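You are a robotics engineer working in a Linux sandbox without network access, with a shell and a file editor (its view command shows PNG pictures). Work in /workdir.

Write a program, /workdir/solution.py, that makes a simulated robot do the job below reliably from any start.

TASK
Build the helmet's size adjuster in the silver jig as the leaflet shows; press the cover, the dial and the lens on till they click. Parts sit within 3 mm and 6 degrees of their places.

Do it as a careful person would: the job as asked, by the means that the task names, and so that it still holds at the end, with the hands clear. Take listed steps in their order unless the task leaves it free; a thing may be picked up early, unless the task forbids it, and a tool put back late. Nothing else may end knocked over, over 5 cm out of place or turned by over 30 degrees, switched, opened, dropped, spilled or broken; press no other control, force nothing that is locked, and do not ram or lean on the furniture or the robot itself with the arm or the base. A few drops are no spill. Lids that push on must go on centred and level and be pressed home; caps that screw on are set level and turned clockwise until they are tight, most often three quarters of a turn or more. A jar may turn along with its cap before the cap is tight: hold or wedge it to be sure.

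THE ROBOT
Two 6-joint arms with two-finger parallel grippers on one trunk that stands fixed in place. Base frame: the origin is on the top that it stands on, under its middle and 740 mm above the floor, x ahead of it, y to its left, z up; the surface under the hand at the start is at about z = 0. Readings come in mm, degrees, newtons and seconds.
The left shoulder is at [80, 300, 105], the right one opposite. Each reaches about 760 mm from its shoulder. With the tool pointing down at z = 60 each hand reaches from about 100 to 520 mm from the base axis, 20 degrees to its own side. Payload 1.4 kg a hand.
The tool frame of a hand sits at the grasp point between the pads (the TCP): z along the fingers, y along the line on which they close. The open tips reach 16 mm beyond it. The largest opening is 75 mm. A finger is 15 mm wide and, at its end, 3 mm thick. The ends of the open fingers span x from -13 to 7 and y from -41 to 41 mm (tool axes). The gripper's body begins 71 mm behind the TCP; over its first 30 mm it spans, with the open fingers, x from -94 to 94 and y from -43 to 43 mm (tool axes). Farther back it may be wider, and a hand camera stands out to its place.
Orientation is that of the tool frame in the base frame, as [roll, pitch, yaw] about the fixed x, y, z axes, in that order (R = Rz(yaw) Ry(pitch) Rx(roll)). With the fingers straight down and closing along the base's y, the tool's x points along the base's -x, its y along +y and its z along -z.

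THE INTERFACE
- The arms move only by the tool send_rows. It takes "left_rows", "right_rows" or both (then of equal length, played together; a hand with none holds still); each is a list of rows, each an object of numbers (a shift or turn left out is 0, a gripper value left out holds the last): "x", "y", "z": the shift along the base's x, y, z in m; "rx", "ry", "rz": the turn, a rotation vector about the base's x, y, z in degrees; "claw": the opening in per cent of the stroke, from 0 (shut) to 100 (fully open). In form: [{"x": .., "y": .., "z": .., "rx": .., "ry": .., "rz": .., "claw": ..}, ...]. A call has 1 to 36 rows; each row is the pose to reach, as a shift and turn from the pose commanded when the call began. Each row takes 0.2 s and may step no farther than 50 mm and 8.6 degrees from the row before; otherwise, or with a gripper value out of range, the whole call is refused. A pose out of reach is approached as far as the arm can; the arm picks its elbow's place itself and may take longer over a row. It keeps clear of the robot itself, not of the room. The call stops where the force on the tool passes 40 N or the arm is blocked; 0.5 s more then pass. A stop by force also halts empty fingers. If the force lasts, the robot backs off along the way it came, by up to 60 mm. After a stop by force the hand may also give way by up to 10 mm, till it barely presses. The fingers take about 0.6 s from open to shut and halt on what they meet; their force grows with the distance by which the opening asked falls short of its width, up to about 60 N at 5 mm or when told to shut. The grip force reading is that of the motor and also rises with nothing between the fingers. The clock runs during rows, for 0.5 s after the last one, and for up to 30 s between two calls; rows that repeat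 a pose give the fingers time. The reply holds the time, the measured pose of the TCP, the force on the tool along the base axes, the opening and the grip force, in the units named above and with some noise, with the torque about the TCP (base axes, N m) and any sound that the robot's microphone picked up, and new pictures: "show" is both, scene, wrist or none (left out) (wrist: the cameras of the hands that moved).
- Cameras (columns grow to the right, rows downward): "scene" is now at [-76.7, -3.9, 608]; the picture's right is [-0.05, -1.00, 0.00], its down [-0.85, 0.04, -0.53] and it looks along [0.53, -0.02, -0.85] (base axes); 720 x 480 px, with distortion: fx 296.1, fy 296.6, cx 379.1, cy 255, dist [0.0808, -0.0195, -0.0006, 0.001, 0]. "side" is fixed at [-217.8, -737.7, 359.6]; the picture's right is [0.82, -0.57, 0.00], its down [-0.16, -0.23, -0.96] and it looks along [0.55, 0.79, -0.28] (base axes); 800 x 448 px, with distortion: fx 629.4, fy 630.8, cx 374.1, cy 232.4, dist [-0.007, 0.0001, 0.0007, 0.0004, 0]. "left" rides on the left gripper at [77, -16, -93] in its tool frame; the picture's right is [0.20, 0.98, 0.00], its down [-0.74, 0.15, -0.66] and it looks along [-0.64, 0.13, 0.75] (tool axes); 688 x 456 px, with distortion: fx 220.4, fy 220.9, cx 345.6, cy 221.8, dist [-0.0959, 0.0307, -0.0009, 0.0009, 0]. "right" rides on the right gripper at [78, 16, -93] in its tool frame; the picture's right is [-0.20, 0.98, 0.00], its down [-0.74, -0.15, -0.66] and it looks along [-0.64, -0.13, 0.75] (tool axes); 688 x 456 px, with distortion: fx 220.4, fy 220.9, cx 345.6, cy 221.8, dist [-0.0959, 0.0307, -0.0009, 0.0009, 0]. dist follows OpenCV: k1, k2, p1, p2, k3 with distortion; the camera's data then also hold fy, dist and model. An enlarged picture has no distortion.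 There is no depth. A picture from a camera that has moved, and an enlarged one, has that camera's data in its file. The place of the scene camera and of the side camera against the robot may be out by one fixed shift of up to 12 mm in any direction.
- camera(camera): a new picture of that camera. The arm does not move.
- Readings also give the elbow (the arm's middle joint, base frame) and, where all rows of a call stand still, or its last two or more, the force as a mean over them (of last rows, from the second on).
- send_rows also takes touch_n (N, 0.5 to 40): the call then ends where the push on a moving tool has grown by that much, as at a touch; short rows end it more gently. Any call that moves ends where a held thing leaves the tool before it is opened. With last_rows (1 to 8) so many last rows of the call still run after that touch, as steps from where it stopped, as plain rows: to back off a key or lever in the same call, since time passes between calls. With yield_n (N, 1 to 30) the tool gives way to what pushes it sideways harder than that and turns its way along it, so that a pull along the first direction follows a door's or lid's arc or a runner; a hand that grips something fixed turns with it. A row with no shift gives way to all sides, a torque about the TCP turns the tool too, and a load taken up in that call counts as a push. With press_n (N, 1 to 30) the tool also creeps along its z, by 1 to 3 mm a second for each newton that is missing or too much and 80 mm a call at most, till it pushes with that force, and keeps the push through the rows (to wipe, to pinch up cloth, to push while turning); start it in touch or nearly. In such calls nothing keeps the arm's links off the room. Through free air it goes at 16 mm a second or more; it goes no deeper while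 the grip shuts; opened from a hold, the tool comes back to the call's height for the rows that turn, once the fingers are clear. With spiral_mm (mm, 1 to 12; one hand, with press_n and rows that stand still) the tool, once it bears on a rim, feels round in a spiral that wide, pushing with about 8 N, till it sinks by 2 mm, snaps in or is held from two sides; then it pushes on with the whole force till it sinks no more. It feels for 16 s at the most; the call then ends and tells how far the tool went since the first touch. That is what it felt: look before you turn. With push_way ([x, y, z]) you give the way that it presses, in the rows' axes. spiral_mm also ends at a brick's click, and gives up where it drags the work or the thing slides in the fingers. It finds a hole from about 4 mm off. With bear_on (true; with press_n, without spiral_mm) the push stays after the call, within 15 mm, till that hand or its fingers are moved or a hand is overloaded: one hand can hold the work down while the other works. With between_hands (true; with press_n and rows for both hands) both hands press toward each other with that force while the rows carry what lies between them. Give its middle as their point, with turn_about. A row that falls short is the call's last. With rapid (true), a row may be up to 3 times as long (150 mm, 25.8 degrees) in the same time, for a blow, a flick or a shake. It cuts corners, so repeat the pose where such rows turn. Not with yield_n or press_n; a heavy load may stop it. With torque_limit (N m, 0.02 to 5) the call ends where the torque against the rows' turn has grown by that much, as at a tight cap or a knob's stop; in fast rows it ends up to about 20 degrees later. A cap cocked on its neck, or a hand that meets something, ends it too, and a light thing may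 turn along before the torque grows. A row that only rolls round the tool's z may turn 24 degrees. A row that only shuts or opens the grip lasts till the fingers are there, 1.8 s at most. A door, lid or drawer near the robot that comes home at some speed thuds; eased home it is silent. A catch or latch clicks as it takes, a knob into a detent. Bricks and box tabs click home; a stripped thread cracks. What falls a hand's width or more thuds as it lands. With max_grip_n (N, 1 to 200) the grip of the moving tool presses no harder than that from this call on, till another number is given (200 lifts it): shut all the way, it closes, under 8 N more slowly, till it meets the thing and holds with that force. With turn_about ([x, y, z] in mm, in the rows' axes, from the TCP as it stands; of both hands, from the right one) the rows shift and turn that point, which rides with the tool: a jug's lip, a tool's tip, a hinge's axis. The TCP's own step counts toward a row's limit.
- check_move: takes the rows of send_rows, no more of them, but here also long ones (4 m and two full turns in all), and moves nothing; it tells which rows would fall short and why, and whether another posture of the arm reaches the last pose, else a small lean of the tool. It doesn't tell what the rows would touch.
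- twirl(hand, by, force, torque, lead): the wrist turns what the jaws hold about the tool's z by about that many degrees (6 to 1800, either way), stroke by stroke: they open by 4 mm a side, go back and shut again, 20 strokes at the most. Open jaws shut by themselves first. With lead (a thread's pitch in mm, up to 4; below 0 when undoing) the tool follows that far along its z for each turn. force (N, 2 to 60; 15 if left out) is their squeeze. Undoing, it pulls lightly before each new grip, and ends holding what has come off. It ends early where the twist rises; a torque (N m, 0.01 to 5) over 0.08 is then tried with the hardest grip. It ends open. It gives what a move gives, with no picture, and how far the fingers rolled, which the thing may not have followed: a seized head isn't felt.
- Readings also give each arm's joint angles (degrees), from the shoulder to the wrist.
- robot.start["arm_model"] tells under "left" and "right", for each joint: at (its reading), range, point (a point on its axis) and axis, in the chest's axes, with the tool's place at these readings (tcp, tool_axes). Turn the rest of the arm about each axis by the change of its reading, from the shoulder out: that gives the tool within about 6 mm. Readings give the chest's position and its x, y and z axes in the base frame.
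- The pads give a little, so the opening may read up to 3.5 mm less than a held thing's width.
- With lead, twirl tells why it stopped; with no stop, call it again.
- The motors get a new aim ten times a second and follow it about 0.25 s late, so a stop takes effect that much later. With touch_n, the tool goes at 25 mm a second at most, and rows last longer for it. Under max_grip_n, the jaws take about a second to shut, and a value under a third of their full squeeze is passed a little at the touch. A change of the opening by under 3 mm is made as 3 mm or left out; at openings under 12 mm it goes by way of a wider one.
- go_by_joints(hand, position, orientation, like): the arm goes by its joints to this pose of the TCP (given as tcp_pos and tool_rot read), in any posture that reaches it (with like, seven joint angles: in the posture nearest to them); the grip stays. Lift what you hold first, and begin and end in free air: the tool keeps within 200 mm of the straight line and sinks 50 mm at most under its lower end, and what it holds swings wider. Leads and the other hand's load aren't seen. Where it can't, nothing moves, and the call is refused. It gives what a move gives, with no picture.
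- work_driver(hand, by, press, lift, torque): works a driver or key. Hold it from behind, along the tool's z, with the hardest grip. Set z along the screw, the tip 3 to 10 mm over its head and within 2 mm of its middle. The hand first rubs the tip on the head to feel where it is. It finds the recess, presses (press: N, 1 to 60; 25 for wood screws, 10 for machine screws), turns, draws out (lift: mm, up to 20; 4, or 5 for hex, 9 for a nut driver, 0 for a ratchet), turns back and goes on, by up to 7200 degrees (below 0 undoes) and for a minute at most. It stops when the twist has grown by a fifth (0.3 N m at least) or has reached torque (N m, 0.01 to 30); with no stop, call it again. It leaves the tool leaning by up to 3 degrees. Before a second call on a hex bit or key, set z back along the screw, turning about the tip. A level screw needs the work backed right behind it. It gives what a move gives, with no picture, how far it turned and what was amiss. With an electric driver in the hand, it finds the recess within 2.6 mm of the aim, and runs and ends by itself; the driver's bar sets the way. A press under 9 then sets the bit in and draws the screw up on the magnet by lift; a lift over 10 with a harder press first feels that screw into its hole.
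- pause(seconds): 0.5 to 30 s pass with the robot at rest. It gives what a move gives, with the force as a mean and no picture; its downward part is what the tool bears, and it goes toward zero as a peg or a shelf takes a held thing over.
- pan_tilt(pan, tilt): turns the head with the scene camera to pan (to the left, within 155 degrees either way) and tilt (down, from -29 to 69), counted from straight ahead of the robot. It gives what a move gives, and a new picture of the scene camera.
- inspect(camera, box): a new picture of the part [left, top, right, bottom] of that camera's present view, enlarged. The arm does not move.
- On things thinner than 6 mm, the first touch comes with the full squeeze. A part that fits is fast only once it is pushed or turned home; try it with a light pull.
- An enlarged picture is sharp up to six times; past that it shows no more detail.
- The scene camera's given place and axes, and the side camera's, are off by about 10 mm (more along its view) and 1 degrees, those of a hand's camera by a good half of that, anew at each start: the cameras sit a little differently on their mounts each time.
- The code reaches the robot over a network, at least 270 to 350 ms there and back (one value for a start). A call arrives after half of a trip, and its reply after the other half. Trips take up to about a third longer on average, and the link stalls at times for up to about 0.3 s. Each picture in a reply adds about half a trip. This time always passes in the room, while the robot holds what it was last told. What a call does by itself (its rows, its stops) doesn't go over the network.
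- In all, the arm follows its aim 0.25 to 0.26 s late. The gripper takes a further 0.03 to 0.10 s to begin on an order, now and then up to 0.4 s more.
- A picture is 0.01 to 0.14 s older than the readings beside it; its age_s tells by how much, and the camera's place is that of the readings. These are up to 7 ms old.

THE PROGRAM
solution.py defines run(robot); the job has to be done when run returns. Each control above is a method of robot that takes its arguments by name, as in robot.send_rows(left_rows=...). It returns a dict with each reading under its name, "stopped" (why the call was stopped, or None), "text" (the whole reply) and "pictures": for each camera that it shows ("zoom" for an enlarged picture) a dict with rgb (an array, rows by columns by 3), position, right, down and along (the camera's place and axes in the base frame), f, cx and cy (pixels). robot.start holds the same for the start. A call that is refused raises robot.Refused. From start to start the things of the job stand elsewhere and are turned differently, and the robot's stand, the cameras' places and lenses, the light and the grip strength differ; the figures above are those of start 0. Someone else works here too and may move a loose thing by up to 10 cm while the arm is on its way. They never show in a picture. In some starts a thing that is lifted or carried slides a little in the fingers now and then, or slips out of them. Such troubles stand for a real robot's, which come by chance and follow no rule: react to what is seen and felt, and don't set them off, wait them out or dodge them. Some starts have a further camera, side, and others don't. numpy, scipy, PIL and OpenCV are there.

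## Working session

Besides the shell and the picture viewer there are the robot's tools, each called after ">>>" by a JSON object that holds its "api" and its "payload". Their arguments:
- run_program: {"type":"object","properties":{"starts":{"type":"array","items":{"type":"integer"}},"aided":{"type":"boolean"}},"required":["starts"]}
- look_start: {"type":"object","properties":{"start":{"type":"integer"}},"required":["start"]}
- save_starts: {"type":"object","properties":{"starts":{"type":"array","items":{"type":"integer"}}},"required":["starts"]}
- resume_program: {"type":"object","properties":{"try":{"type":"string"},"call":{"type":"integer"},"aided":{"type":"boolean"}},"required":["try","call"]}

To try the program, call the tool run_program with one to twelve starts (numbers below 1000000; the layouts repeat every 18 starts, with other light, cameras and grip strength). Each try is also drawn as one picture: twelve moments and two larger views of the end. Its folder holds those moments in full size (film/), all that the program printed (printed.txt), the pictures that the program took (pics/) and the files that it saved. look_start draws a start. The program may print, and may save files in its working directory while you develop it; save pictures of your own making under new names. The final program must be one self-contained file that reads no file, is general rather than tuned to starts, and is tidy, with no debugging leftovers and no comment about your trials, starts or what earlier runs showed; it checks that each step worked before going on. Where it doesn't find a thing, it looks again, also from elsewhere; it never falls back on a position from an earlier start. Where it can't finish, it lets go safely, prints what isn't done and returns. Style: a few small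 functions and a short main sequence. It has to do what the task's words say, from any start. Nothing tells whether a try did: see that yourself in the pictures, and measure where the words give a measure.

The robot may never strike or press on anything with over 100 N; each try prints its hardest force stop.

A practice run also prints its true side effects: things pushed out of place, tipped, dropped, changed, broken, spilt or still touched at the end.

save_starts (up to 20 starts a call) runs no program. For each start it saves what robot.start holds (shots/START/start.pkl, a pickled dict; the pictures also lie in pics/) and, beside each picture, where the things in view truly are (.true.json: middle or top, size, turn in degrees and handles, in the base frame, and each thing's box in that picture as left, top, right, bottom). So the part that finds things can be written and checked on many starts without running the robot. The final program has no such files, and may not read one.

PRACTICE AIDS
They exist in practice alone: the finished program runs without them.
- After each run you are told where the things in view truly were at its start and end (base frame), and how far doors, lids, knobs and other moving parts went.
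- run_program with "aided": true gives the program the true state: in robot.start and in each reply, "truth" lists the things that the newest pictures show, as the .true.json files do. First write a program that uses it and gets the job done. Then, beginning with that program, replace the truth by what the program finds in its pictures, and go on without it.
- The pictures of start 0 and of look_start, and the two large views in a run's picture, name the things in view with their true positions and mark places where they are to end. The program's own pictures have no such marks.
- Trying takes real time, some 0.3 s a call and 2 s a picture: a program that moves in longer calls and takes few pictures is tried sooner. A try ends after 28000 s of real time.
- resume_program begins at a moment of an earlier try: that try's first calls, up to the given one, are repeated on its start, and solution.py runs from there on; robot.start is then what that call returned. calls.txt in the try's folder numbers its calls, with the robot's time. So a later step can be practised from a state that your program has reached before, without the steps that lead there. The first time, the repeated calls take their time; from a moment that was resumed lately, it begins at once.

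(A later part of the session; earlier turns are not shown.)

```bash
cd /workdir && ls && cat src/a_geom.py src/b_vision.py
```

```text
an1.py
avg.py
c1.py
c2.py
c3.py
c4.py
c5.py
c6.py
c7.py
c8.py
crop.py
devv.py
exp1.py
exp2.py
exp3.py
exp4.py
exp5.py
exp6.py
gb.py
jig2.pkl
jig3.pkl
jigposes.pkl
mkpano.py
mont.py
ov.py
panos
par.sh
pics
rect.py
reg0.py
runs
shots
show.py
shp0.py
solution.py
src
start0
t1.py
t2.py
t3.py
t4.py
v
worlds
import functools
import itertools
import math
from dataclasses import dataclass, field

import cv2
import numpy as np
from scipy.spatial import ConvexHull
from scipy.spatial.transform import Rotation


# ---------------------------------------------------------------- poses (4 x 4, mm and degrees)

def rot(axis, degrees):
    axis = np.eye(3)["xyz".index(axis)] if isinstance(axis, str) else np.asarray(axis, float)
    return cv2.Rodrigues(axis * math.radians(degrees))[0]


def rotvec(R):
    return Rotation.from_matrix(R).as_rotvec(degrees=True)


def pose(R=None, p=(0, 0, 0)):
    T = np.eye(4)
    if R is not None:
        T[:3, :3] = R
    T[:3, 3] = p
    return T


def inv(T):
    return pose(T[:3, :3].T, -T[:3, :3].T @ T[:3, 3])


def apply(T, points):
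    return np.asarray(points, float) @ T[:3, :3].T + T[:3, 3]


def moved(T, step):
    """T shifted by step[:3] and turned about its own origin by step[3:], both along the outer axes."""
    step = np.r_[step, 0, 0, 0][:6]
    return pose(rot(step[3:], 1) @ T[:3, :3], T[:3, 3] + step[:3])


def gap(A, B):
    """The step that moves A to B."""
    return np.r_[B[:3, 3] - A[:3, 3], rotvec(B[:3, :3] @ A[:3, :3].T)]


def norm(v):
    return float(np.linalg.norm(v))


def unit(v):
    return v / np.maximum(np.linalg.norm(v, axis=-1, keepdims=True), 1e-9)


def yaw_of(T):
    return math.degrees(math.atan2(T[1, 0], T[0, 0]))


def tilt_of(T):
    return math.degrees(math.acos(np.clip(T[2, 2], -1, 1)))


def upright(p, yaw=0.0):
    return pose(rot("z", yaw), p)


def raised(T, height):
    return moved(T, (0, 0, height))


def backed(T, distance):
    """A tool pose drawn back along its fingers."""
    return moved(T, -distance * T[:3, 2])


def spaced(limit, step):
    """Values from -limit to limit, at most step apart."""
    return np.linspace(-limit, limit, 2 * math.ceil(limit / step) + 1)


def around(points, margin):
    """The points, each moved by margin both ways along each axis."""
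    return (np.reshape(points, (-1, 1, 3)) + margin * np.r_[np.eye(3), -np.eye(3)]).reshape(-1, 3)


# ---------------------------------------------------------------- shapes and their fit to pictures

MAP_BORDER = 100


class Shape:
    """The sharp edges of a thing, and the convex solids that it is made of."""

    def __init__(self, spacing=1.0):
        self.spacing = spacing
        self.points, self.tangents = np.zeros((0, 3)), np.zeros((0, 3))
        self.limbs, self.solids = [], []

    def add(self, points, tangents):
        self.points = np.vstack([self.points, points])
        self.tangents = np.vstack([self.tangents, np.broadcast_to(tangents, points.shape)])

    def line(self, *corners):
        for a, b in zip(np.array(corners[:-1], float), np.array(corners[1:], float)):
            n = max(1, int(norm(b - a) / self.spacing + 0.37))
            self.add(a + np.outer((np.arange(n) + 1) / (n + 1), b - a), unit(b - a))

    def loop(self, corners):
        self.line(*corners, corners[0])

    def circle(self, r, z, x=0.0, y=0.0):
        a = np.linspace(0, 2 * np.pi, 8 * int(r / self.spacing + 1.37), endpoint=False)
        self.add(np.c_[x + r * np.cos(a), y + r * np.sin(a), z + 0 * a], np.c_[-np.sin(a), np.cos(a), 0 * a])

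    def solid(self, corners):
        corners = np.array(corners, float)
        faces = np.unique(ConvexHull(corners).equations.round(5), axis=0)
        self.solids.append((faces[:, :3], -faces[:, 3], corners))

    def stack(self, *loops, edges=True):
        """A convex solid through level outlines, given from the bottom up."""
        self.solid(np.vstack(loops))
        if edges:
            for corners in loops:
                self.loop(corners)
            for column in zip(*loops):
                self.line(*column)

    def drum(self, r, bottom, top, x=0.0, y=0.0, limb=True):
        """An upright cylinder; its outline depends on the viewpoint."""
        a = np.linspace(0, 2 * np.pi, 20, endpoint=False)
        self.solid(np.vstack([np.c_[x + r * np.cos(a), y + r * np.sin(a), z + 0 * a] for z in (bottom, top)]))
        if limb:
            self.limbs.append((x, y, r, bottom, top))

    def beam(self, a, b, r):
        self.solid([np.add(end, r * np.array(k)) for end in (a, b) for k in itertools.product((-1, 1), repeat=3)])

    def pin(self, r, bottom, top, x=0.0, chamfer=1.25):
        self.drum(r, bottom, top - chamfer, x)
        self.circle(r, top - chamfer, x)
        self.circle(r - chamfer, top, x)

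    def bored_top(self, r, bore, z, chamfer):
        """The edges of a ring-shaped top face with both rims chamfered."""
        for radius, level in (r, z - chamfer), (r - chamfer, z), (bore + chamfer, z), (bore, z - chamfer):
            self.circle(radius, level)

    def outline(self, eye):
        """Points and tangents of all edges, for an eye given in the shape's own frame."""
        points, tangents = [self.points], [self.tangents]
        for x, y, r, bottom, top in self.limbs:
            spread = math.acos(min(1.0, r / math.hypot(eye[0] - x, eye[1] - y)))
            z = np.linspace(bottom, top, int((top - bottom) / self.spacing + 2.37))[1:-1]
            for a in math.atan2(eye[1] - y, eye[0] - x) + np.array([-spread, spread]):
                points.append(np.c_[x + r * math.cos(a) + 0 * z, y + r * math.sin(a) + 0 * z, z])
                tangents.append(np.tile([0.0, 0.0, 1.0], (len(z), 1)))
        return np.vstack(points), np.vstack(tangents)

    def hides(self, points, eye, grow):
        hidden = np.zeros(len(points), bool)
        for normals, offsets, _ in self.solids:
            along = (eye - points) @ normals.T
            t = (offsets + grow - points @ normals.T) / np.where(np.abs(along) < 1e-9, 1e-9, along)
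            enter = np.where(along < -1e-9, t, 0).max(axis=1)
            hidden |= np.maximum(enter, 0) < np.where(along > -1e-9, t, 1).min(axis=1)
        return hidden

    def distance(self, points):
        """About how far points lie outside the shape (below 0 inside)."""
        return np.min([(points @ normals.T - offsets).max(axis=-1) for normals, offsets, _ in self.solids], axis=0)

    def join(self, other, T):
        """Take in another shape, which stands upright at T."""
        self.add(apply(T, other.points), other.tangents @ T[:3, :3].T)
        self.limbs += [(*apply(T, (x, y, 0))[:2], r, bottom + T[2, 3], top + T[2, 3])
                       for x, y, r, bottom, top in other.limbs]
        for _, _, corners in other.solids:
            self.solid(apply(T, corners))
        return self

    def corners(self):
        return np.vstack([corners for _, _, corners in self.solids])


def rect(x0, x1, y0, y1, z, inset=0.0):
    (x0, x1), (y0, y1) = sorted((x0, x1)), sorted((y0, y1))
    return [(x0 + inset, y0 + inset, z), (x1 - inset, y0 + inset, z),
            (x1 - inset, y1 - inset, z), (x0 + inset, y1 - inset, z)]


class View:
    """An undistorted picture, its camera's pose, and the (shape, pose, margin) of what may hide things in it."""

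    def __init__(self, picture, T, screens=()):
        self.rgb, self.T, self.screens = picture["rgb"], T, list(screens)
        self.f, self.centre = picture["f"], np.array([picture["cx"], picture["cy"]])
        mix = np.array([[1 / 3, 1, 0.5], [1 / 3, -1, 0.5], [1 / 3, 0, -1]], np.float32)
        self.image = cv2.GaussianBlur(self.rgb.astype(np.float32) @ mix, (0, 0), 0.8)
        self.size = np.array(self.rgb.shape[1::-1])
        self.grain = float(np.median(np.linalg.norm(self.image[::4, 2::4] - self.image[::4, :-2:4], axis=2))) / 2

    def project(self, points):
        c = apply(inv(self.T), points)
        return c[:, :2] / np.maximum(c[:, 2:], 1.0) * self.f + self.centre, c

    def rays(self, pixels):
        flat = (np.atleast_2d(pixels) - self.centre) / self.f
        return unit(np.c_[flat, np.ones(len(flat))] @ self.T[:3, :3].T)

    def on_level(self, pixels, z):
        rays = self.rays(pixels)
        return self.T[:3, 3] + rays * np.abs((z - self.T[2, 3]) / (rays[:, 2:] + 1e-9))

    def contains(self, pixels, border=3):
        return ((pixels >= border) & (pixels < self.size - border)).all(axis=1)

    def visible(self, shape, T, most=10000):
        """The edge points and tangents of a shape that show in the picture, in the shape's frame."""
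        eye = self.T[:3, 3]
        points, tangents = shape.outline(apply(inv(T), eye))
        keep = np.flatnonzero(self.contains(self.project(apply(T, points))[0]))
        keep = keep[::len(keep) // most + 1]
        for other, place, grow in [(shape, T, -0.08)] + self.screens:
            to_other = inv(place)
            keep = keep[~other.hides(apply(to_other @ T, points[keep]), apply(to_other, eye), grow)]
        return points[keep], tangents[keep]

    def edge_frames(self, points, tangents):
        """Pixels and unit normals of edge points, and the pixels that each moves across its edge per mm."""
        pixels, c = self.project(points)
        along = unit(self.project(points + 0.1 * tangents)[0] - pixels)
        normals = np.c_[-along[:, 1], along[:, 0]]
        slope = np.c_[normals, -(normals * c[:, :2]).sum(axis=1) / c[:, 2]] * self.f / c[:, 2:]
        return pixels, normals, slope @ self.T[:3, :3].T

    def edges_across(self, pixels, normals, reach):
        """Offsets and strengths (0 to 1) of the picture's edges along each normal."""
        steps = np.arange(-reach - 2, reach + 3, dtype=np.float32)
        along = np.c_[normals[:, 1], -normals[:, 0]]
        profile = 0
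        for side in (-1.5, 0, 1.5):
            at = ((pixels + side * along)[:, None] + steps[:, None] * normals[:, None]).astype(np.float32)
            profile = profile + cv2.remap(self.image, at[..., 0], at[..., 1], cv2.INTER_LINEAR,
                                          borderMode=cv2.BORDER_REPLICATE) / 3
        slope = np.linalg.norm(profile[:, 2:] - profile[:, :-2], axis=2) / 2
        before, g, after = slope[:, :-2], slope[:, 1:-1], slope[:, 2:]
        offsets = steps[2:-2] + np.clip(0.5 * (before - after) / np.minimum(before + after - 2 * g, -1e-6), -0.5, 0.5)
        strength = g ** 2 / (g ** 2 + (0.6 + 2 * self.grain) ** 2)
        rival = cv2.dilate(g, np.ones((1, 11), np.uint8))
        return offsets, strength * np.sqrt(g / (rival + 1e-6)) * ((g >= before) & (g > after))

    def match(self, points, tangents, spread):
        """For each edge point: how far the picture's edge lies from it, how sure that is, and its slope."""
        pixels, normals, slope = self.edge_frames(points, tangents)
        offsets, strength = self.edges_across(pixels, normals, int(2.5 * spread + 2))
        likely = strength * np.exp(-0.5 * (offsets / spread) ** 2)
        total = likely.sum(axis=1)
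        return (likely * offsets).sum(axis=1) / (total + 1e-9), total / (total + 0.3), slope, likely.max(axis=1)

    def slide(self, shape, T, reach):
        """T shifted level, by up to about reach mm, to where most of its edges show; and the evidence for it."""
        points, tangents = self.visible(shape, T, 500)
        if len(points) < 10:
            return T, 0.0
        pixels, normals, _ = self.edge_frames(apply(T, points), tangents @ T[:3, :3].T)
        middle = apply(T, points.mean(axis=0))
        pixel, c = self.project(middle[None])
        r = min(int(reach * self.f / c[0, 2] / 2) + 1, MAP_BORDER)
        kinds = np.round(np.arctan2(normals[:, 1], normals[:, 0]) / np.pi * len(self.maps)).astype(int) % len(self.maps)
        distinct = np.unique((pixels // 4) @ (1e2, 1e6) + kinds, return_index=True)[1]
        sums = np.zeros((2, 2 * r + 1, 2 * r + 1), np.float32)
        lengthwise = np.abs(tangents[distinct, 0]) > 0.7
        for group, k, (u, v) in zip(lengthwise, kinds[distinct], (pixels[distinct] / 2).astype(int) + MAP_BORDER - r):
            sums[int(group)] += self.maps[k, v:v + 2 * r + 1, u:u + 2 * r + 1]
        sums -= 0.08 * np.bincount(lengthwise, minlength=2)[:, None, None]
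        votes = 2 * np.sqrt(sums.clip(0.1).prod(axis=0))
        v, u = np.unravel_index(votes.argmax(), votes.shape)
        shift = self.on_level(pixel + [2 * (u - r), 2 * (v - r)], middle[2])[0] - middle
        return moved(T, shift), votes.max() * c[0, 2] / self.f

    def maps(self):
        maps = edge_maps(cv2.resize(self.image, None, fx=0.5, fy=0.5, interpolation=cv2.INTER_AREA), 1 + 2 * self.grain)
        return np.pad(maps, ((0, 0), (MAP_BORDER, MAP_BORDER), (MAP_BORDER, MAP_BORDER)))


def edge_maps(image, faint, kinds=12):
    """For each direction, how clearly an edge with that normal passes near each pixel (about 0 to 1)."""
    gx, gy = cv2.Sobel(image, -1, 1, 0, scale=1 / 8), cv2.Sobel(image, -1, 0, 1, scale=1 / 8)
    xx, yy, xy = (gx * gx).sum(axis=2), (gy * gy).sum(axis=2), (gx * gy).sum(axis=2)
    power, angle = xx + yy, 0.5 * np.arctan2(2 * xy, xx - yy)
    strength = power / (power + faint ** 2 + 0.7 * cv2.blur(power, (7, 7)))
    maps = [cv2.dilate(strength * np.cos(angle - k * np.pi / kinds) ** 12, np.ones((2, 2), np.uint8))
            for k in range(kinds)]
    return np.array([m - 0.6 * cv2.blur(m, (15, 15)) for m in (cv2.GaussianBlur(m, (0, 0), 0.7) for m in maps)])


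def fit(shape, views, T, doubt, spreads=(6, 4, 3, 2, 1.5, 1, 1), prior=None):
    """Fit a pose to the edges in the views. doubt: how far (mm, degrees) it may be from the prior, along and about
    its own axes. Returns the pose and the share of the visible edges that the pictures confirm."""
    prior = T if prior is None else prior
    axes = np.kron(np.eye(2), prior[:3, :3])
    stiffness = axes @ np.diag(1 / np.square(doubt, dtype=float)) @ axes.T
    share = 0.0
    for k, spread in enumerate(spreads):
        if k % 3 == 0:
            seen = [(view,) + view.visible(shape, T) for view in views]
            seen = [item for item in seen if len(item[1]) > 5]
            if not seen:
                return T, 0.0
        for _ in range(3):
            H, b, support = stiffness.copy(), stiffness @ gap(T, prior), []
            for view, points, tangents in seen:
                arms = points @ T[:3, :3].T
                offsets, weights, slope, best = view.match(arms + T[:3, 3], tangents @ T[:3, :3].T, spread)
                J = np.c_[slope, np.radians(np.cross(arms, slope))]
                weights = weights * min(1.0, 200 / len(points)) / spread ** 2
                H += J.T @ (J * weights[:, None])
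                b += J.T @ (weights * offsets)
                support.append(best)
            T = moved(T, np.linalg.solve(H, b))
            share = float(np.concatenate(support).mean())
    return T, share


def locate(shape, view, T, reach, doubt, turn=0.0, leans=((0, 0, 0),)):
    """Like fit, but for a thing that may lie up to reach mm and turn degrees away from T, and lean in other ways."""
    sight, middle = T[:3, 3] - view.T[:3, 3], shape.points.mean(axis=0)
    starts = [view.slide(shape, moved(T @ pose(R, middle - R @ middle), unit(sight) * depth), reach)
              for depth in spaced(2 * doubt[2], norm(sight) / 120 + 3) for lean in leans
              for a in spaced(turn, min(3, 200 / np.abs(shape.points).max())) for R in [rot(lean, 1) @ rot("z", a)]]
    starts.sort(key=lambda start: -start[1])
    return max((fit(shape, [view], view.slide(shape, S, 2)[0], doubt) for S, _ in starts[:4]), key=lambda f: f[1])
```

```bash
cd /workdir && cat src/c_shapes.py src/d_arm.py
```

```text
# ---------------------------------------------------------------- the things (mm; x along the length, z up)

def jig_shape(pad=(90.0, 127.0), pad_side=14.0, pad_tops=(14.55, 17.15), pin=115.0, pin_top=24.85):
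    s = Shape()
    s.stack(rect(-144, 144, -39, 39, 0), rect(-144, 144, -39, 39, 11.9), edges=False)
    for end, top in zip((-1, 1), pad_tops):
        s.stack(*(rect(end * pad[0], end * pad[1], -pad_side, pad_side, z) for z in (12, top)))
        s.pin(2.5, top, pin_top, end * pin)
        for side in (-1, 1):
            s.circle(3.84, 12.1, end * 135, side * 30)
            for x0, x1, y0 in (29, 38.5, 16.5), (38.5, 45, 13):
                block = end * x0, end * x1, side * y0, side * 23
                s.stack(rect(*block, 12), rect(*block, 16.4), rect(*block, 18, inset=1.5))
    return s


def rail_tray_shape():
    s = Shape(2.0)
    s.stack(*(rect(-85, 85, -57.5, 57.5, z) for z in (0, 4)))
    for x in -49, 29:
        s.stack(*(rect(x - 4, x + 4, -51, 51, z) for z in (4, 12)))
    for x, y in itertools.product((-77, 77), (-50, 50)):
        s.circle(3.8, 4.5, x, y)
    return s


def peg_tray_shape():
    s = Shape(2.0)
    s.stack(*(rect(-89.5, 89.5, -24, 24, z) for z in (0, 6)))
    for x, r in (-60, 5), (0, 9), (60, 8):
        s.drum(r, 6, 14, x)
        s.circle(r, 6.1, x)
    for x, y in itertools.product((-83, 83), (-18, 18)):
        s.circle(3.8, 6.5, x, y)
    return s


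def leaflet_shape(half=209.5, run=0.56, foot=4.6, frame=7.65):
    """The leaning leaflet; its origin is the middle of its front foot."""
    s = Shape(3.0)
    s.solid(rect(-half, half, -2, 191, 0) + rect(-half, half, 263 * run, 191, 265))
    for inset in 0, frame:
        s.line(*[(k * (half - inset), z * run - 2.5, foot + z) for k, z in ((-1, 120), (-1, inset), (1, inset), (1, 120))])
    return s


def stand_shape():
    """The robot's own stand: the mast, and the feet and plates of the arms."""
    s = Shape()
    s.drum(54, 0, 48, limb=False)
    s.drum(45, 48, 110, limb=False)
    s.solid(rect(-35, 20, -22, 22, 110) + rect(-150, -70, -25, 25, 400))
    for k in (-1, 1):
        s.stack(rect(25, 95, k * 200, k * 400, 0), rect(25, 95, k * 200, k * 400, 2), edges=False)
        s.drum(42, 2, 60, 60, k * 300, limb=False)
        s.drum(62, 60, 140, 60, k * 300, limb=False)
        for a, b in ((25, 208), (25, 270)), ((95, 210), (95, 270)), ((33, 200), (87, 200)):
            s.line((a[0], k * a[1], 2.05), (b[0], k * b[1], 2.05))
        for x, y in itertools.product((40, 80), (210, 250)):
            s.circle(3, 2.05, x, k * y)
    return s


def housing_shape(end=38.0, side=16.1, inner=12.67, floor=2.5, wall=10.77, chamfer=1.0, post=26.0):
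    s = Shape()
    s.stack(rect(-end, end, -side, side, 0), rect(-end, end, -side, side, floor), edges=False)
    s.loop(rect(-end, end, -side, side, 0.1))
    s.pin(2.5, floor, post)
    section = [(side, floor), (side, wall - chamfer), (side - chamfer, wall),
               (inner + chamfer, wall), (inner, wall - chamfer), (inner, floor)]
    for k in (-1, 1):
        s.line((k * end, -inner, floor), (k * end, inner, floor))
        ends = [[(x, k * y, z) for y, z in section] for x in (-end, end)]
        s.solid(ends[0] + ends[1])
        for corners in ends + list(zip(*ends))[1:5]:
            s.line(*corners)
    return s


def band_shape(end=75.5, side=11.9, thick=2.5, hole=(-64.7, 3.6), slot=(18.4, 68.6, 8.6),
               block=(-22.9, -3.8, 6.05, 14.1)):
    s = Shape()
    x0, x1, y = slot
    for piece in (-end, x0, -side, side), (x0, x1, -side, -y), (x0, x1, y, side), (x1, end, -side, side):
        s.stack(rect(*piece, 0), rect(*piece, thick), edges=False)
    for z in (0, thick):
        s.loop(rect(-end, end, -side, side, z))
        s.line((x0, y, z), (x0, -y, z), (x1, -y, z), (x1, y, z))
    s.circle(hole[1], thick, hole[0])
    s.stack(*(rect(block[0], block[1], -block[2], block[2], z) for z in (thick, block[3])))
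    return s


def cover_shape(end=37.9, side=19.38, under=7.45, top=9.8, hole=6.6, tab=(25.2, 19.0)):
    s = Shape()
    s.stack(rect(-end, end, -side, side, under), rect(-end, end, -side, side, top))
    s.circle(hole, top)
    for k in (-1, 1):
        s.stack(*(rect(-tab[0], tab[0], k * 16.6, k * tab[1], z) for z in (0, under)))
    return s


def pinion_shape(r=5.85, bore=2.92, top=23.3, chamfer=0.5):
    s = Shape(0.5)
    s.drum(6.8, 0, 6.5, limb=False)
    s.drum(r, 8, top - chamfer - 0.1)
    s.bored_top(r, bore, top, chamfer)
    return s


def ring_shape(root=10.83, tip=12.4, bore=6.35, top=7.0, chamfer=0.5, foot=0.55):
    s = Shape(0.5)
    s.drum(11.4, 1.5, top - 1.5, limb=False)
    a, r = np.radians(np.arange(0, 360, 9)), np.tile([root, tip], 20)
    for z in foot, top - chamfer:
        s.loop(list(np.c_[r * np.cos(a), r * np.sin(a), z + 0 * a]))
    s.circle(bore + chamfer, top)
    s.circle(bore, top - chamfer)
    return s


def spacer_shape(r=9.5, bore=6.35, top=5.0, chamfer=0.5, foot=0.5):
    s = Shape(0.5)
    s.drum(r, foot, top - chamfer - 0.1)
    s.circle(r, foot)
    s.bored_top(r, bore, top, chamfer)
    return s


def dial_shape(r=17.22, recess=10.98, top=19.0, chamfer=0.6):
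    s = Shape(0.7)
    s.drum(17.7, 0, 12, limb=False)
    s.drum(r, 13, top - chamfer - 0.1)
    s.bored_top(r, recess, top, chamfer)
    return s


def board_shape(r=10.39, cell=6.05, top=9.3, lamp=(2.54, 10.8), foot=0.1):
    s = Shape(0.5)
    s.drum(r, foot, top)
    s.drum(lamp[0], top, lamp[1], limb=False)
    for z in foot, cell, top:
        s.circle(r, z)
    s.circle(*lamp)
    return s


def lens_shape(r=14.5, wall=7.8, crown=(13.45, 10.25), foot=0.55):
    s = Shape(0.7)
    s.drum(r, foot, wall)
    s.drum(crown[0] - 3, wall, 11.0, limb=False)
    for radius, z in (r, foot), (r, wall), crown:
        s.circle(radius, z)
    return s


def sketch(bore, *steps):
    """How a toothed round part looks from afar: smooth steps (radius, bottom, top) and a bore."""
    s = Shape(0.7)
    for r, bottom, top in steps:
        s.drum(r, bottom, top)
        s.circle(r + 0.05, bottom)
        s.circle(r + 0.05, top)
    for z in steps[0][1], steps[-1][2]:
        s.circle(bore, z)
    return s


def finger_shape(opening):
    """Both fingers in the tool frame, with those edges that the hand's camera sees against the background."""
    s = Shape()
    for k in (-1, 1):
        outer_tip, kink, heel, tip, back_tip, bend, back, root = (
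            (x, k * (opening / 2 + y), z) for x, y, z in
            [(5.6, 2.83, 16.44), (5.57, 7.58, -10.69), (5.58, 25.24, -53.01), (5.79, -0.54, 15.4),
             (-5.21, -0.06, 15.98), (-16.19, -0.07, 4.79), (-49.9, 2.13, -32.32), (6.03, 3.15, -53.06)])
        s.line(heel, kink, outer_tip, tip, back_tip, bend, back)
        waist = [(x, k * (opening / 2 + y), -10) for x in (5.5, -31) for y in (0.9, 7.5)]
        s.solid(waist + [outer_tip, tip, back_tip, bend, np.add(back_tip, (0, k * 2.8, 0))])
        s.solid(waist + [heel, root, back] + [(-60, k * (opening / 2 + y), -55) for y in (3, 25)])
    return s


# ---------------------------------------------------------------- the arms

FLIP = np.diag([-1.0, 1.0, -1.0])
WRIST_TO_TCP = np.array([44.0, 0.0, 166.3])
UPPER_ARM, FOREARM, FOREARM_BEND = 264.0, 252.2, 13.8
JOINT_RANGE = np.array([(-145, -85, 30, -87, -85, -117), (145, 115, 172, 87, 85, 117)])
FINGERTIP = np.array([0.0, 0.0, 16.0])


class Trouble(Exception):
    """A step did not work out."""


def downward(yaw=0.0, tilt=0.0):
    """The tool pointing down; tilt leans the fingers away from the hand's camera."""
    return rot("z", yaw) @ rot("y", -tilt) @ FLIP


class Camera:
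    def __init__(self, robot, name):
        self.robot, self.name = robot, name
        self.lens = robot.start["pictures"][name]

    @staticmethod
    def pose_of(picture):
        axes = Rotation.from_matrix(np.c_[picture["right"], picture["down"], picture["along"]])
        return pose(axes.as_matrix(), picture["position"])

    def enlarge(self, points):
        """A picture of the part of the view that holds these points, given in the camera's frame."""
        lens, size = self.lens, np.array(self.lens["rgb"].shape[1::-1])
        flat = np.clip(points[:, :2] / np.maximum(points[:, 2:], 1), -1.6, 1.6)
        K = np.array([[lens["f"], 0, lens["cx"]], [0, lens["fy"], lens["cy"]], [0, 0, 1]])
        pixels = cv2.projectPoints(np.c_[flat, np.ones(len(flat))], np.zeros(3), np.zeros(3), K,
                                   np.array(lens["dist"]))[0][:, 0].clip(0, size)
        extent = size * np.clip((np.ptp(pixels, axis=0) / size).max(), 1 / 6, 1)
        corner = np.clip((pixels.min(axis=0) + pixels.max(axis=0) - extent) / 2, 0, size - extent)
        box = [int(v) for v in np.r_[corner, corner + extent]]
        return self.robot.inspect(camera=self.name, box=box)["pictures"]["zoom"]

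    def panorama(self):
        """One sharp picture of the whole bench, pieced together from enlarged ones that are brought to one exposure."""
        f, left, top, width, height = 950.0, -1.02, -0.44, 0.68, 0.48
        rgb = np.zeros((int(2 * height * f), int(3 * width * f), 3), np.float32)
        for u, v in itertools.product(left + width * np.array([1, 0, 2]), (top + height, top)):
            tile = self.enlarge(np.array(rect(u - 0.02, u + width + 0.02, v - 0.01, v + height + 0.01, 1)))
            k = f / tile["f"]
            shift = np.array([[k, 0, -left * f - k * tile["cx"]], [0, k, -top * f - k * tile["cy"]]])
            piece = cv2.warpAffine(tile["rgb"], shift, rgb.shape[1::-1], flags=cv2.INTER_CUBIC) + np.float32(1)
            covered = cv2.warpAffine(np.ones_like(tile["rgb"][..., 0]), shift, rgb.shape[1::-1])
            covered = cv2.erode(covered, np.ones((7, 7), np.uint8)) > 0
            shared = covered & (rgb[..., 0] > 0)
            gain = np.median(rgb[shared] / piece[shared], axis=0) if shared.any() else 1
            rgb[covered & ~shared] = gain * piece[covered & ~shared]
        return View({"rgb": rgb, "f": f, "cx": -left * f, "cy": -top * f}, self.pose_of(tile))


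class Arm:
    """One arm. Its poses are where the hand truly is: the readings, corrected by what its camera has seen."""

    def __init__(self, robot, side):
        self.robot, self.side, self.sign = robot, side, 1 if side == "left" else -1
        self.shoulder = np.array([60.0, 300.0 * self.sign, 105.0])
        self.camera = Camera(robot, side)
        self.reply, self.error = robot.start, np.zeros(6)
        self.mount = inv(self.reading()) @ Camera.pose_of(self.camera.lens)

    def posture(self, T):
        """Swing, radius and height of the wrist, and pitch, lean and roll of the hand, for a tool pose."""
        x, y, z = apply(T, -WRIST_TO_TCP) - self.shoulder
        swing = math.degrees(math.atan2(y, x))
        M = rot("z", -swing) @ T[:3, :3] @ FLIP
        angles = math.atan2(M[0, 2], M[2, 2]), math.asin(np.clip(-M[1, 2], -1, 1)), math.atan2(M[1, 0], M[1, 1])
        return np.r_[swing, math.hypot(x, y), z, np.degrees(angles)]

    def tool(self, posture):
        swing, radius, height, pitch, lean, roll = posture
        R = rot("z", swing) @ rot("y", pitch) @ rot("x", lean) @ rot("z", roll) @ FLIP
        return pose(R, self.shoulder + rot("z", swing) @ [radius, 0, height] + R @ WRIST_TO_TCP)

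    def joints(self, T):
        """The six joint angles for a tool pose, or None if the arm is too short."""
        swing, radius, height, pitch, lean, roll = self.posture(T) - self.error
        u, v = radius - 20 + 74 * math.sin(math.radians(pitch)), height + 74 * math.cos(math.radians(pitch))
        span = math.hypot(u, v)
        if not 100 < span < UPPER_ARM + FOREARM - 8:
            return None
        shoulder = math.degrees(math.atan2(u, v) - math.acos((UPPER_ARM ** 2 + span ** 2 - FOREARM ** 2)
                                                             / (2 * UPPER_ARM * span)))
        elbow = FOREARM_BEND + math.degrees(math.acos((span ** 2 - UPPER_ARM ** 2 - FOREARM ** 2)
                                                      / (2 * UPPER_ARM * FOREARM)))
        return np.array([swing, shoulder, elbow, pitch + 180 - shoulder - elbow, lean, roll])

    def slack(self, T):
        """How far, in degrees, the joints stay from their limits at a tool pose; below 0 out of reach."""
        joints = self.joints(T)
        return -1.0 if joints is None else min((joints - JOINT_RANGE[0]).min(), (JOINT_RANGE[1] - joints).min())

    def bones(self, T):
        """Shoulder, elbow, both wrist joints and the back of the gripper, for a tool pose within reach."""
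        swing, shoulder, _, _, _, _ = self.joints(T)
        turn, wrist = rot("z", swing), apply(T, -WRIST_TO_TCP)
        root = self.shoulder + turn @ (20, 0, 0)
        return np.array([root, root + turn @ rot("y", shoulder) @ (0, 0, UPPER_ARM),
                         wrist + turn @ rot("y", self.posture(T)[3]) @ (0, 0, 74), wrist, apply(T, (-44, 0, -110))])

    def bulk(self):
        """The room that the arm takes up now."""
        s, bones = Shape(), self.bones(self.pose())
        for a, b in zip(bones, [*bones[1:], self.pose()[:3, 3]]):
            s.beam(a, b, 36)
        return s

    def reading(self):
        angles = self.reply[self.side + "_tool_rot"]
        return pose(Rotation.from_euler("xyz", angles, degrees=True).as_matrix(), self.reply[self.side + "_tcp_pos"])

    def pose(self):
        return self.tool(self.posture(self.reading()) + self.error)

    def opening(self):
        return self.reply[self.side + "_opening"]

    def correct(self, seen, known):
        """Take in that a thing whose pose is known was seen at another pose."""
        self.error = self.posture(known @ inv(seen) @ self.pose()) - self.posture(self.reading())

    def look(self, points, screens=()):
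        T = self.pose()
        picture = self.camera.enlarge(apply(inv(T @ self.mount), points))
        return View(picture, T @ self.mount, [(finger_shape(self.opening()), T, 0.7), *screens])

    def calibrate(self):
        """Find how the camera sits on the hand, from a picture of the fingers."""
        fingers = finger_shape(self.opening())
        picture = self.camera.enlarge(apply(inv(self.mount), around([(0, -40, 0), (0, 40, 0)], 25)))
        T, share = locate(fingers, View(picture, self.mount), np.eye(4), 25, (7, 7, 7, 0.6, 0.6, 0.6))
        if share > 0.7:
            self.mount = inv(T) @ self.mount
        return share > 0.7

    def lifted(self, T, height, radius=math.inf):
        """T raised to at least this height, and drawn in to this radius, or as far as the arm's reach asks for."""
        posture = self.posture(raised(T, max(0, height - T[2, 3])))
        posture[1] = min(posture[1], radius)
        while self.slack(self.tool(posture)) < 2 and posture[1] > 250:
            posture[1] -= 5
        return self.tool(posture)

    def between(self, A, B, pace=1.0):
        """Tool poses from A to B, a row apart."""
        a, b = self.posture(A), self.posture(B)
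        probes = [self.tool(a + (b - a) * k / 8) for k in range(9)]
        steps = np.array([gap(P, Q) for P, Q in zip(probes, probes[1:])]).reshape(-1, 2, 3)
        n = math.ceil(8 * (np.linalg.norm(steps, axis=2) / (40 * pace, 7.5)).max() - 1e-4)
        return [self.tool(a + (b - a) * k / n) for k in range(1, n + 1)]

    def send(self, steps, opening=None, **options):
        """Play rows, given as steps from the present pose. Returns why they were stopped, if they were."""
        claw = {} if opening is None else {"claw": float(np.clip(opening / 0.755, 0, 100))}
        rows = [dict(zip(("x", "y", "z", "rx", "ry", "rz"), map(float, np.r_[s[:3] / 1000, s[3:]])), **claw)
                for s in steps]
        self.reply = self.robot.send_rows(**{self.side + "_rows": rows}, **options)
        return self.reply["stopped"]

    def follow(self, poses, opening=None, **options):
        aims, start = [self.tool(self.posture(T) - self.error) for T in poses], self.reading()
        for k in range(0, len(aims), 35):
            chunk = aims[k:k + 35]
            if self.send([gap(start, T) for T in chunk + chunk[-1:]], opening, **options):
                return self.reply["stopped"]
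            start = chunk[-1]

    def move(self, T, opening=None, pace=1.0, **options):
        return self.follow(self.between(self.pose(), T, pace), opening, **options)

    def settle(self, T, within=0.5, height=1.0, turn=0.8, tries=10):
        """Go to T and correct till the fingertips are within so many mm of their place."""
        for _ in range(tries):
            now = self.pose()
            miss = np.r_[apply(T, FINGERTIP) - apply(now, FINGERTIP), gap(now, T)[3:]]
            level = norm(miss[3:5]) < 1.0 and abs(miss[5]) < turn
            if level and norm(miss[:2]) < within and abs(miss[2]) < height:
                return True
            if self.move(moved(now, miss[:3]) if level else T, pace=0.4):
                return False
        return False

    def grip(self, opening):
        self.send([np.zeros(6)] * 4, opening)
        return self.opening()
```

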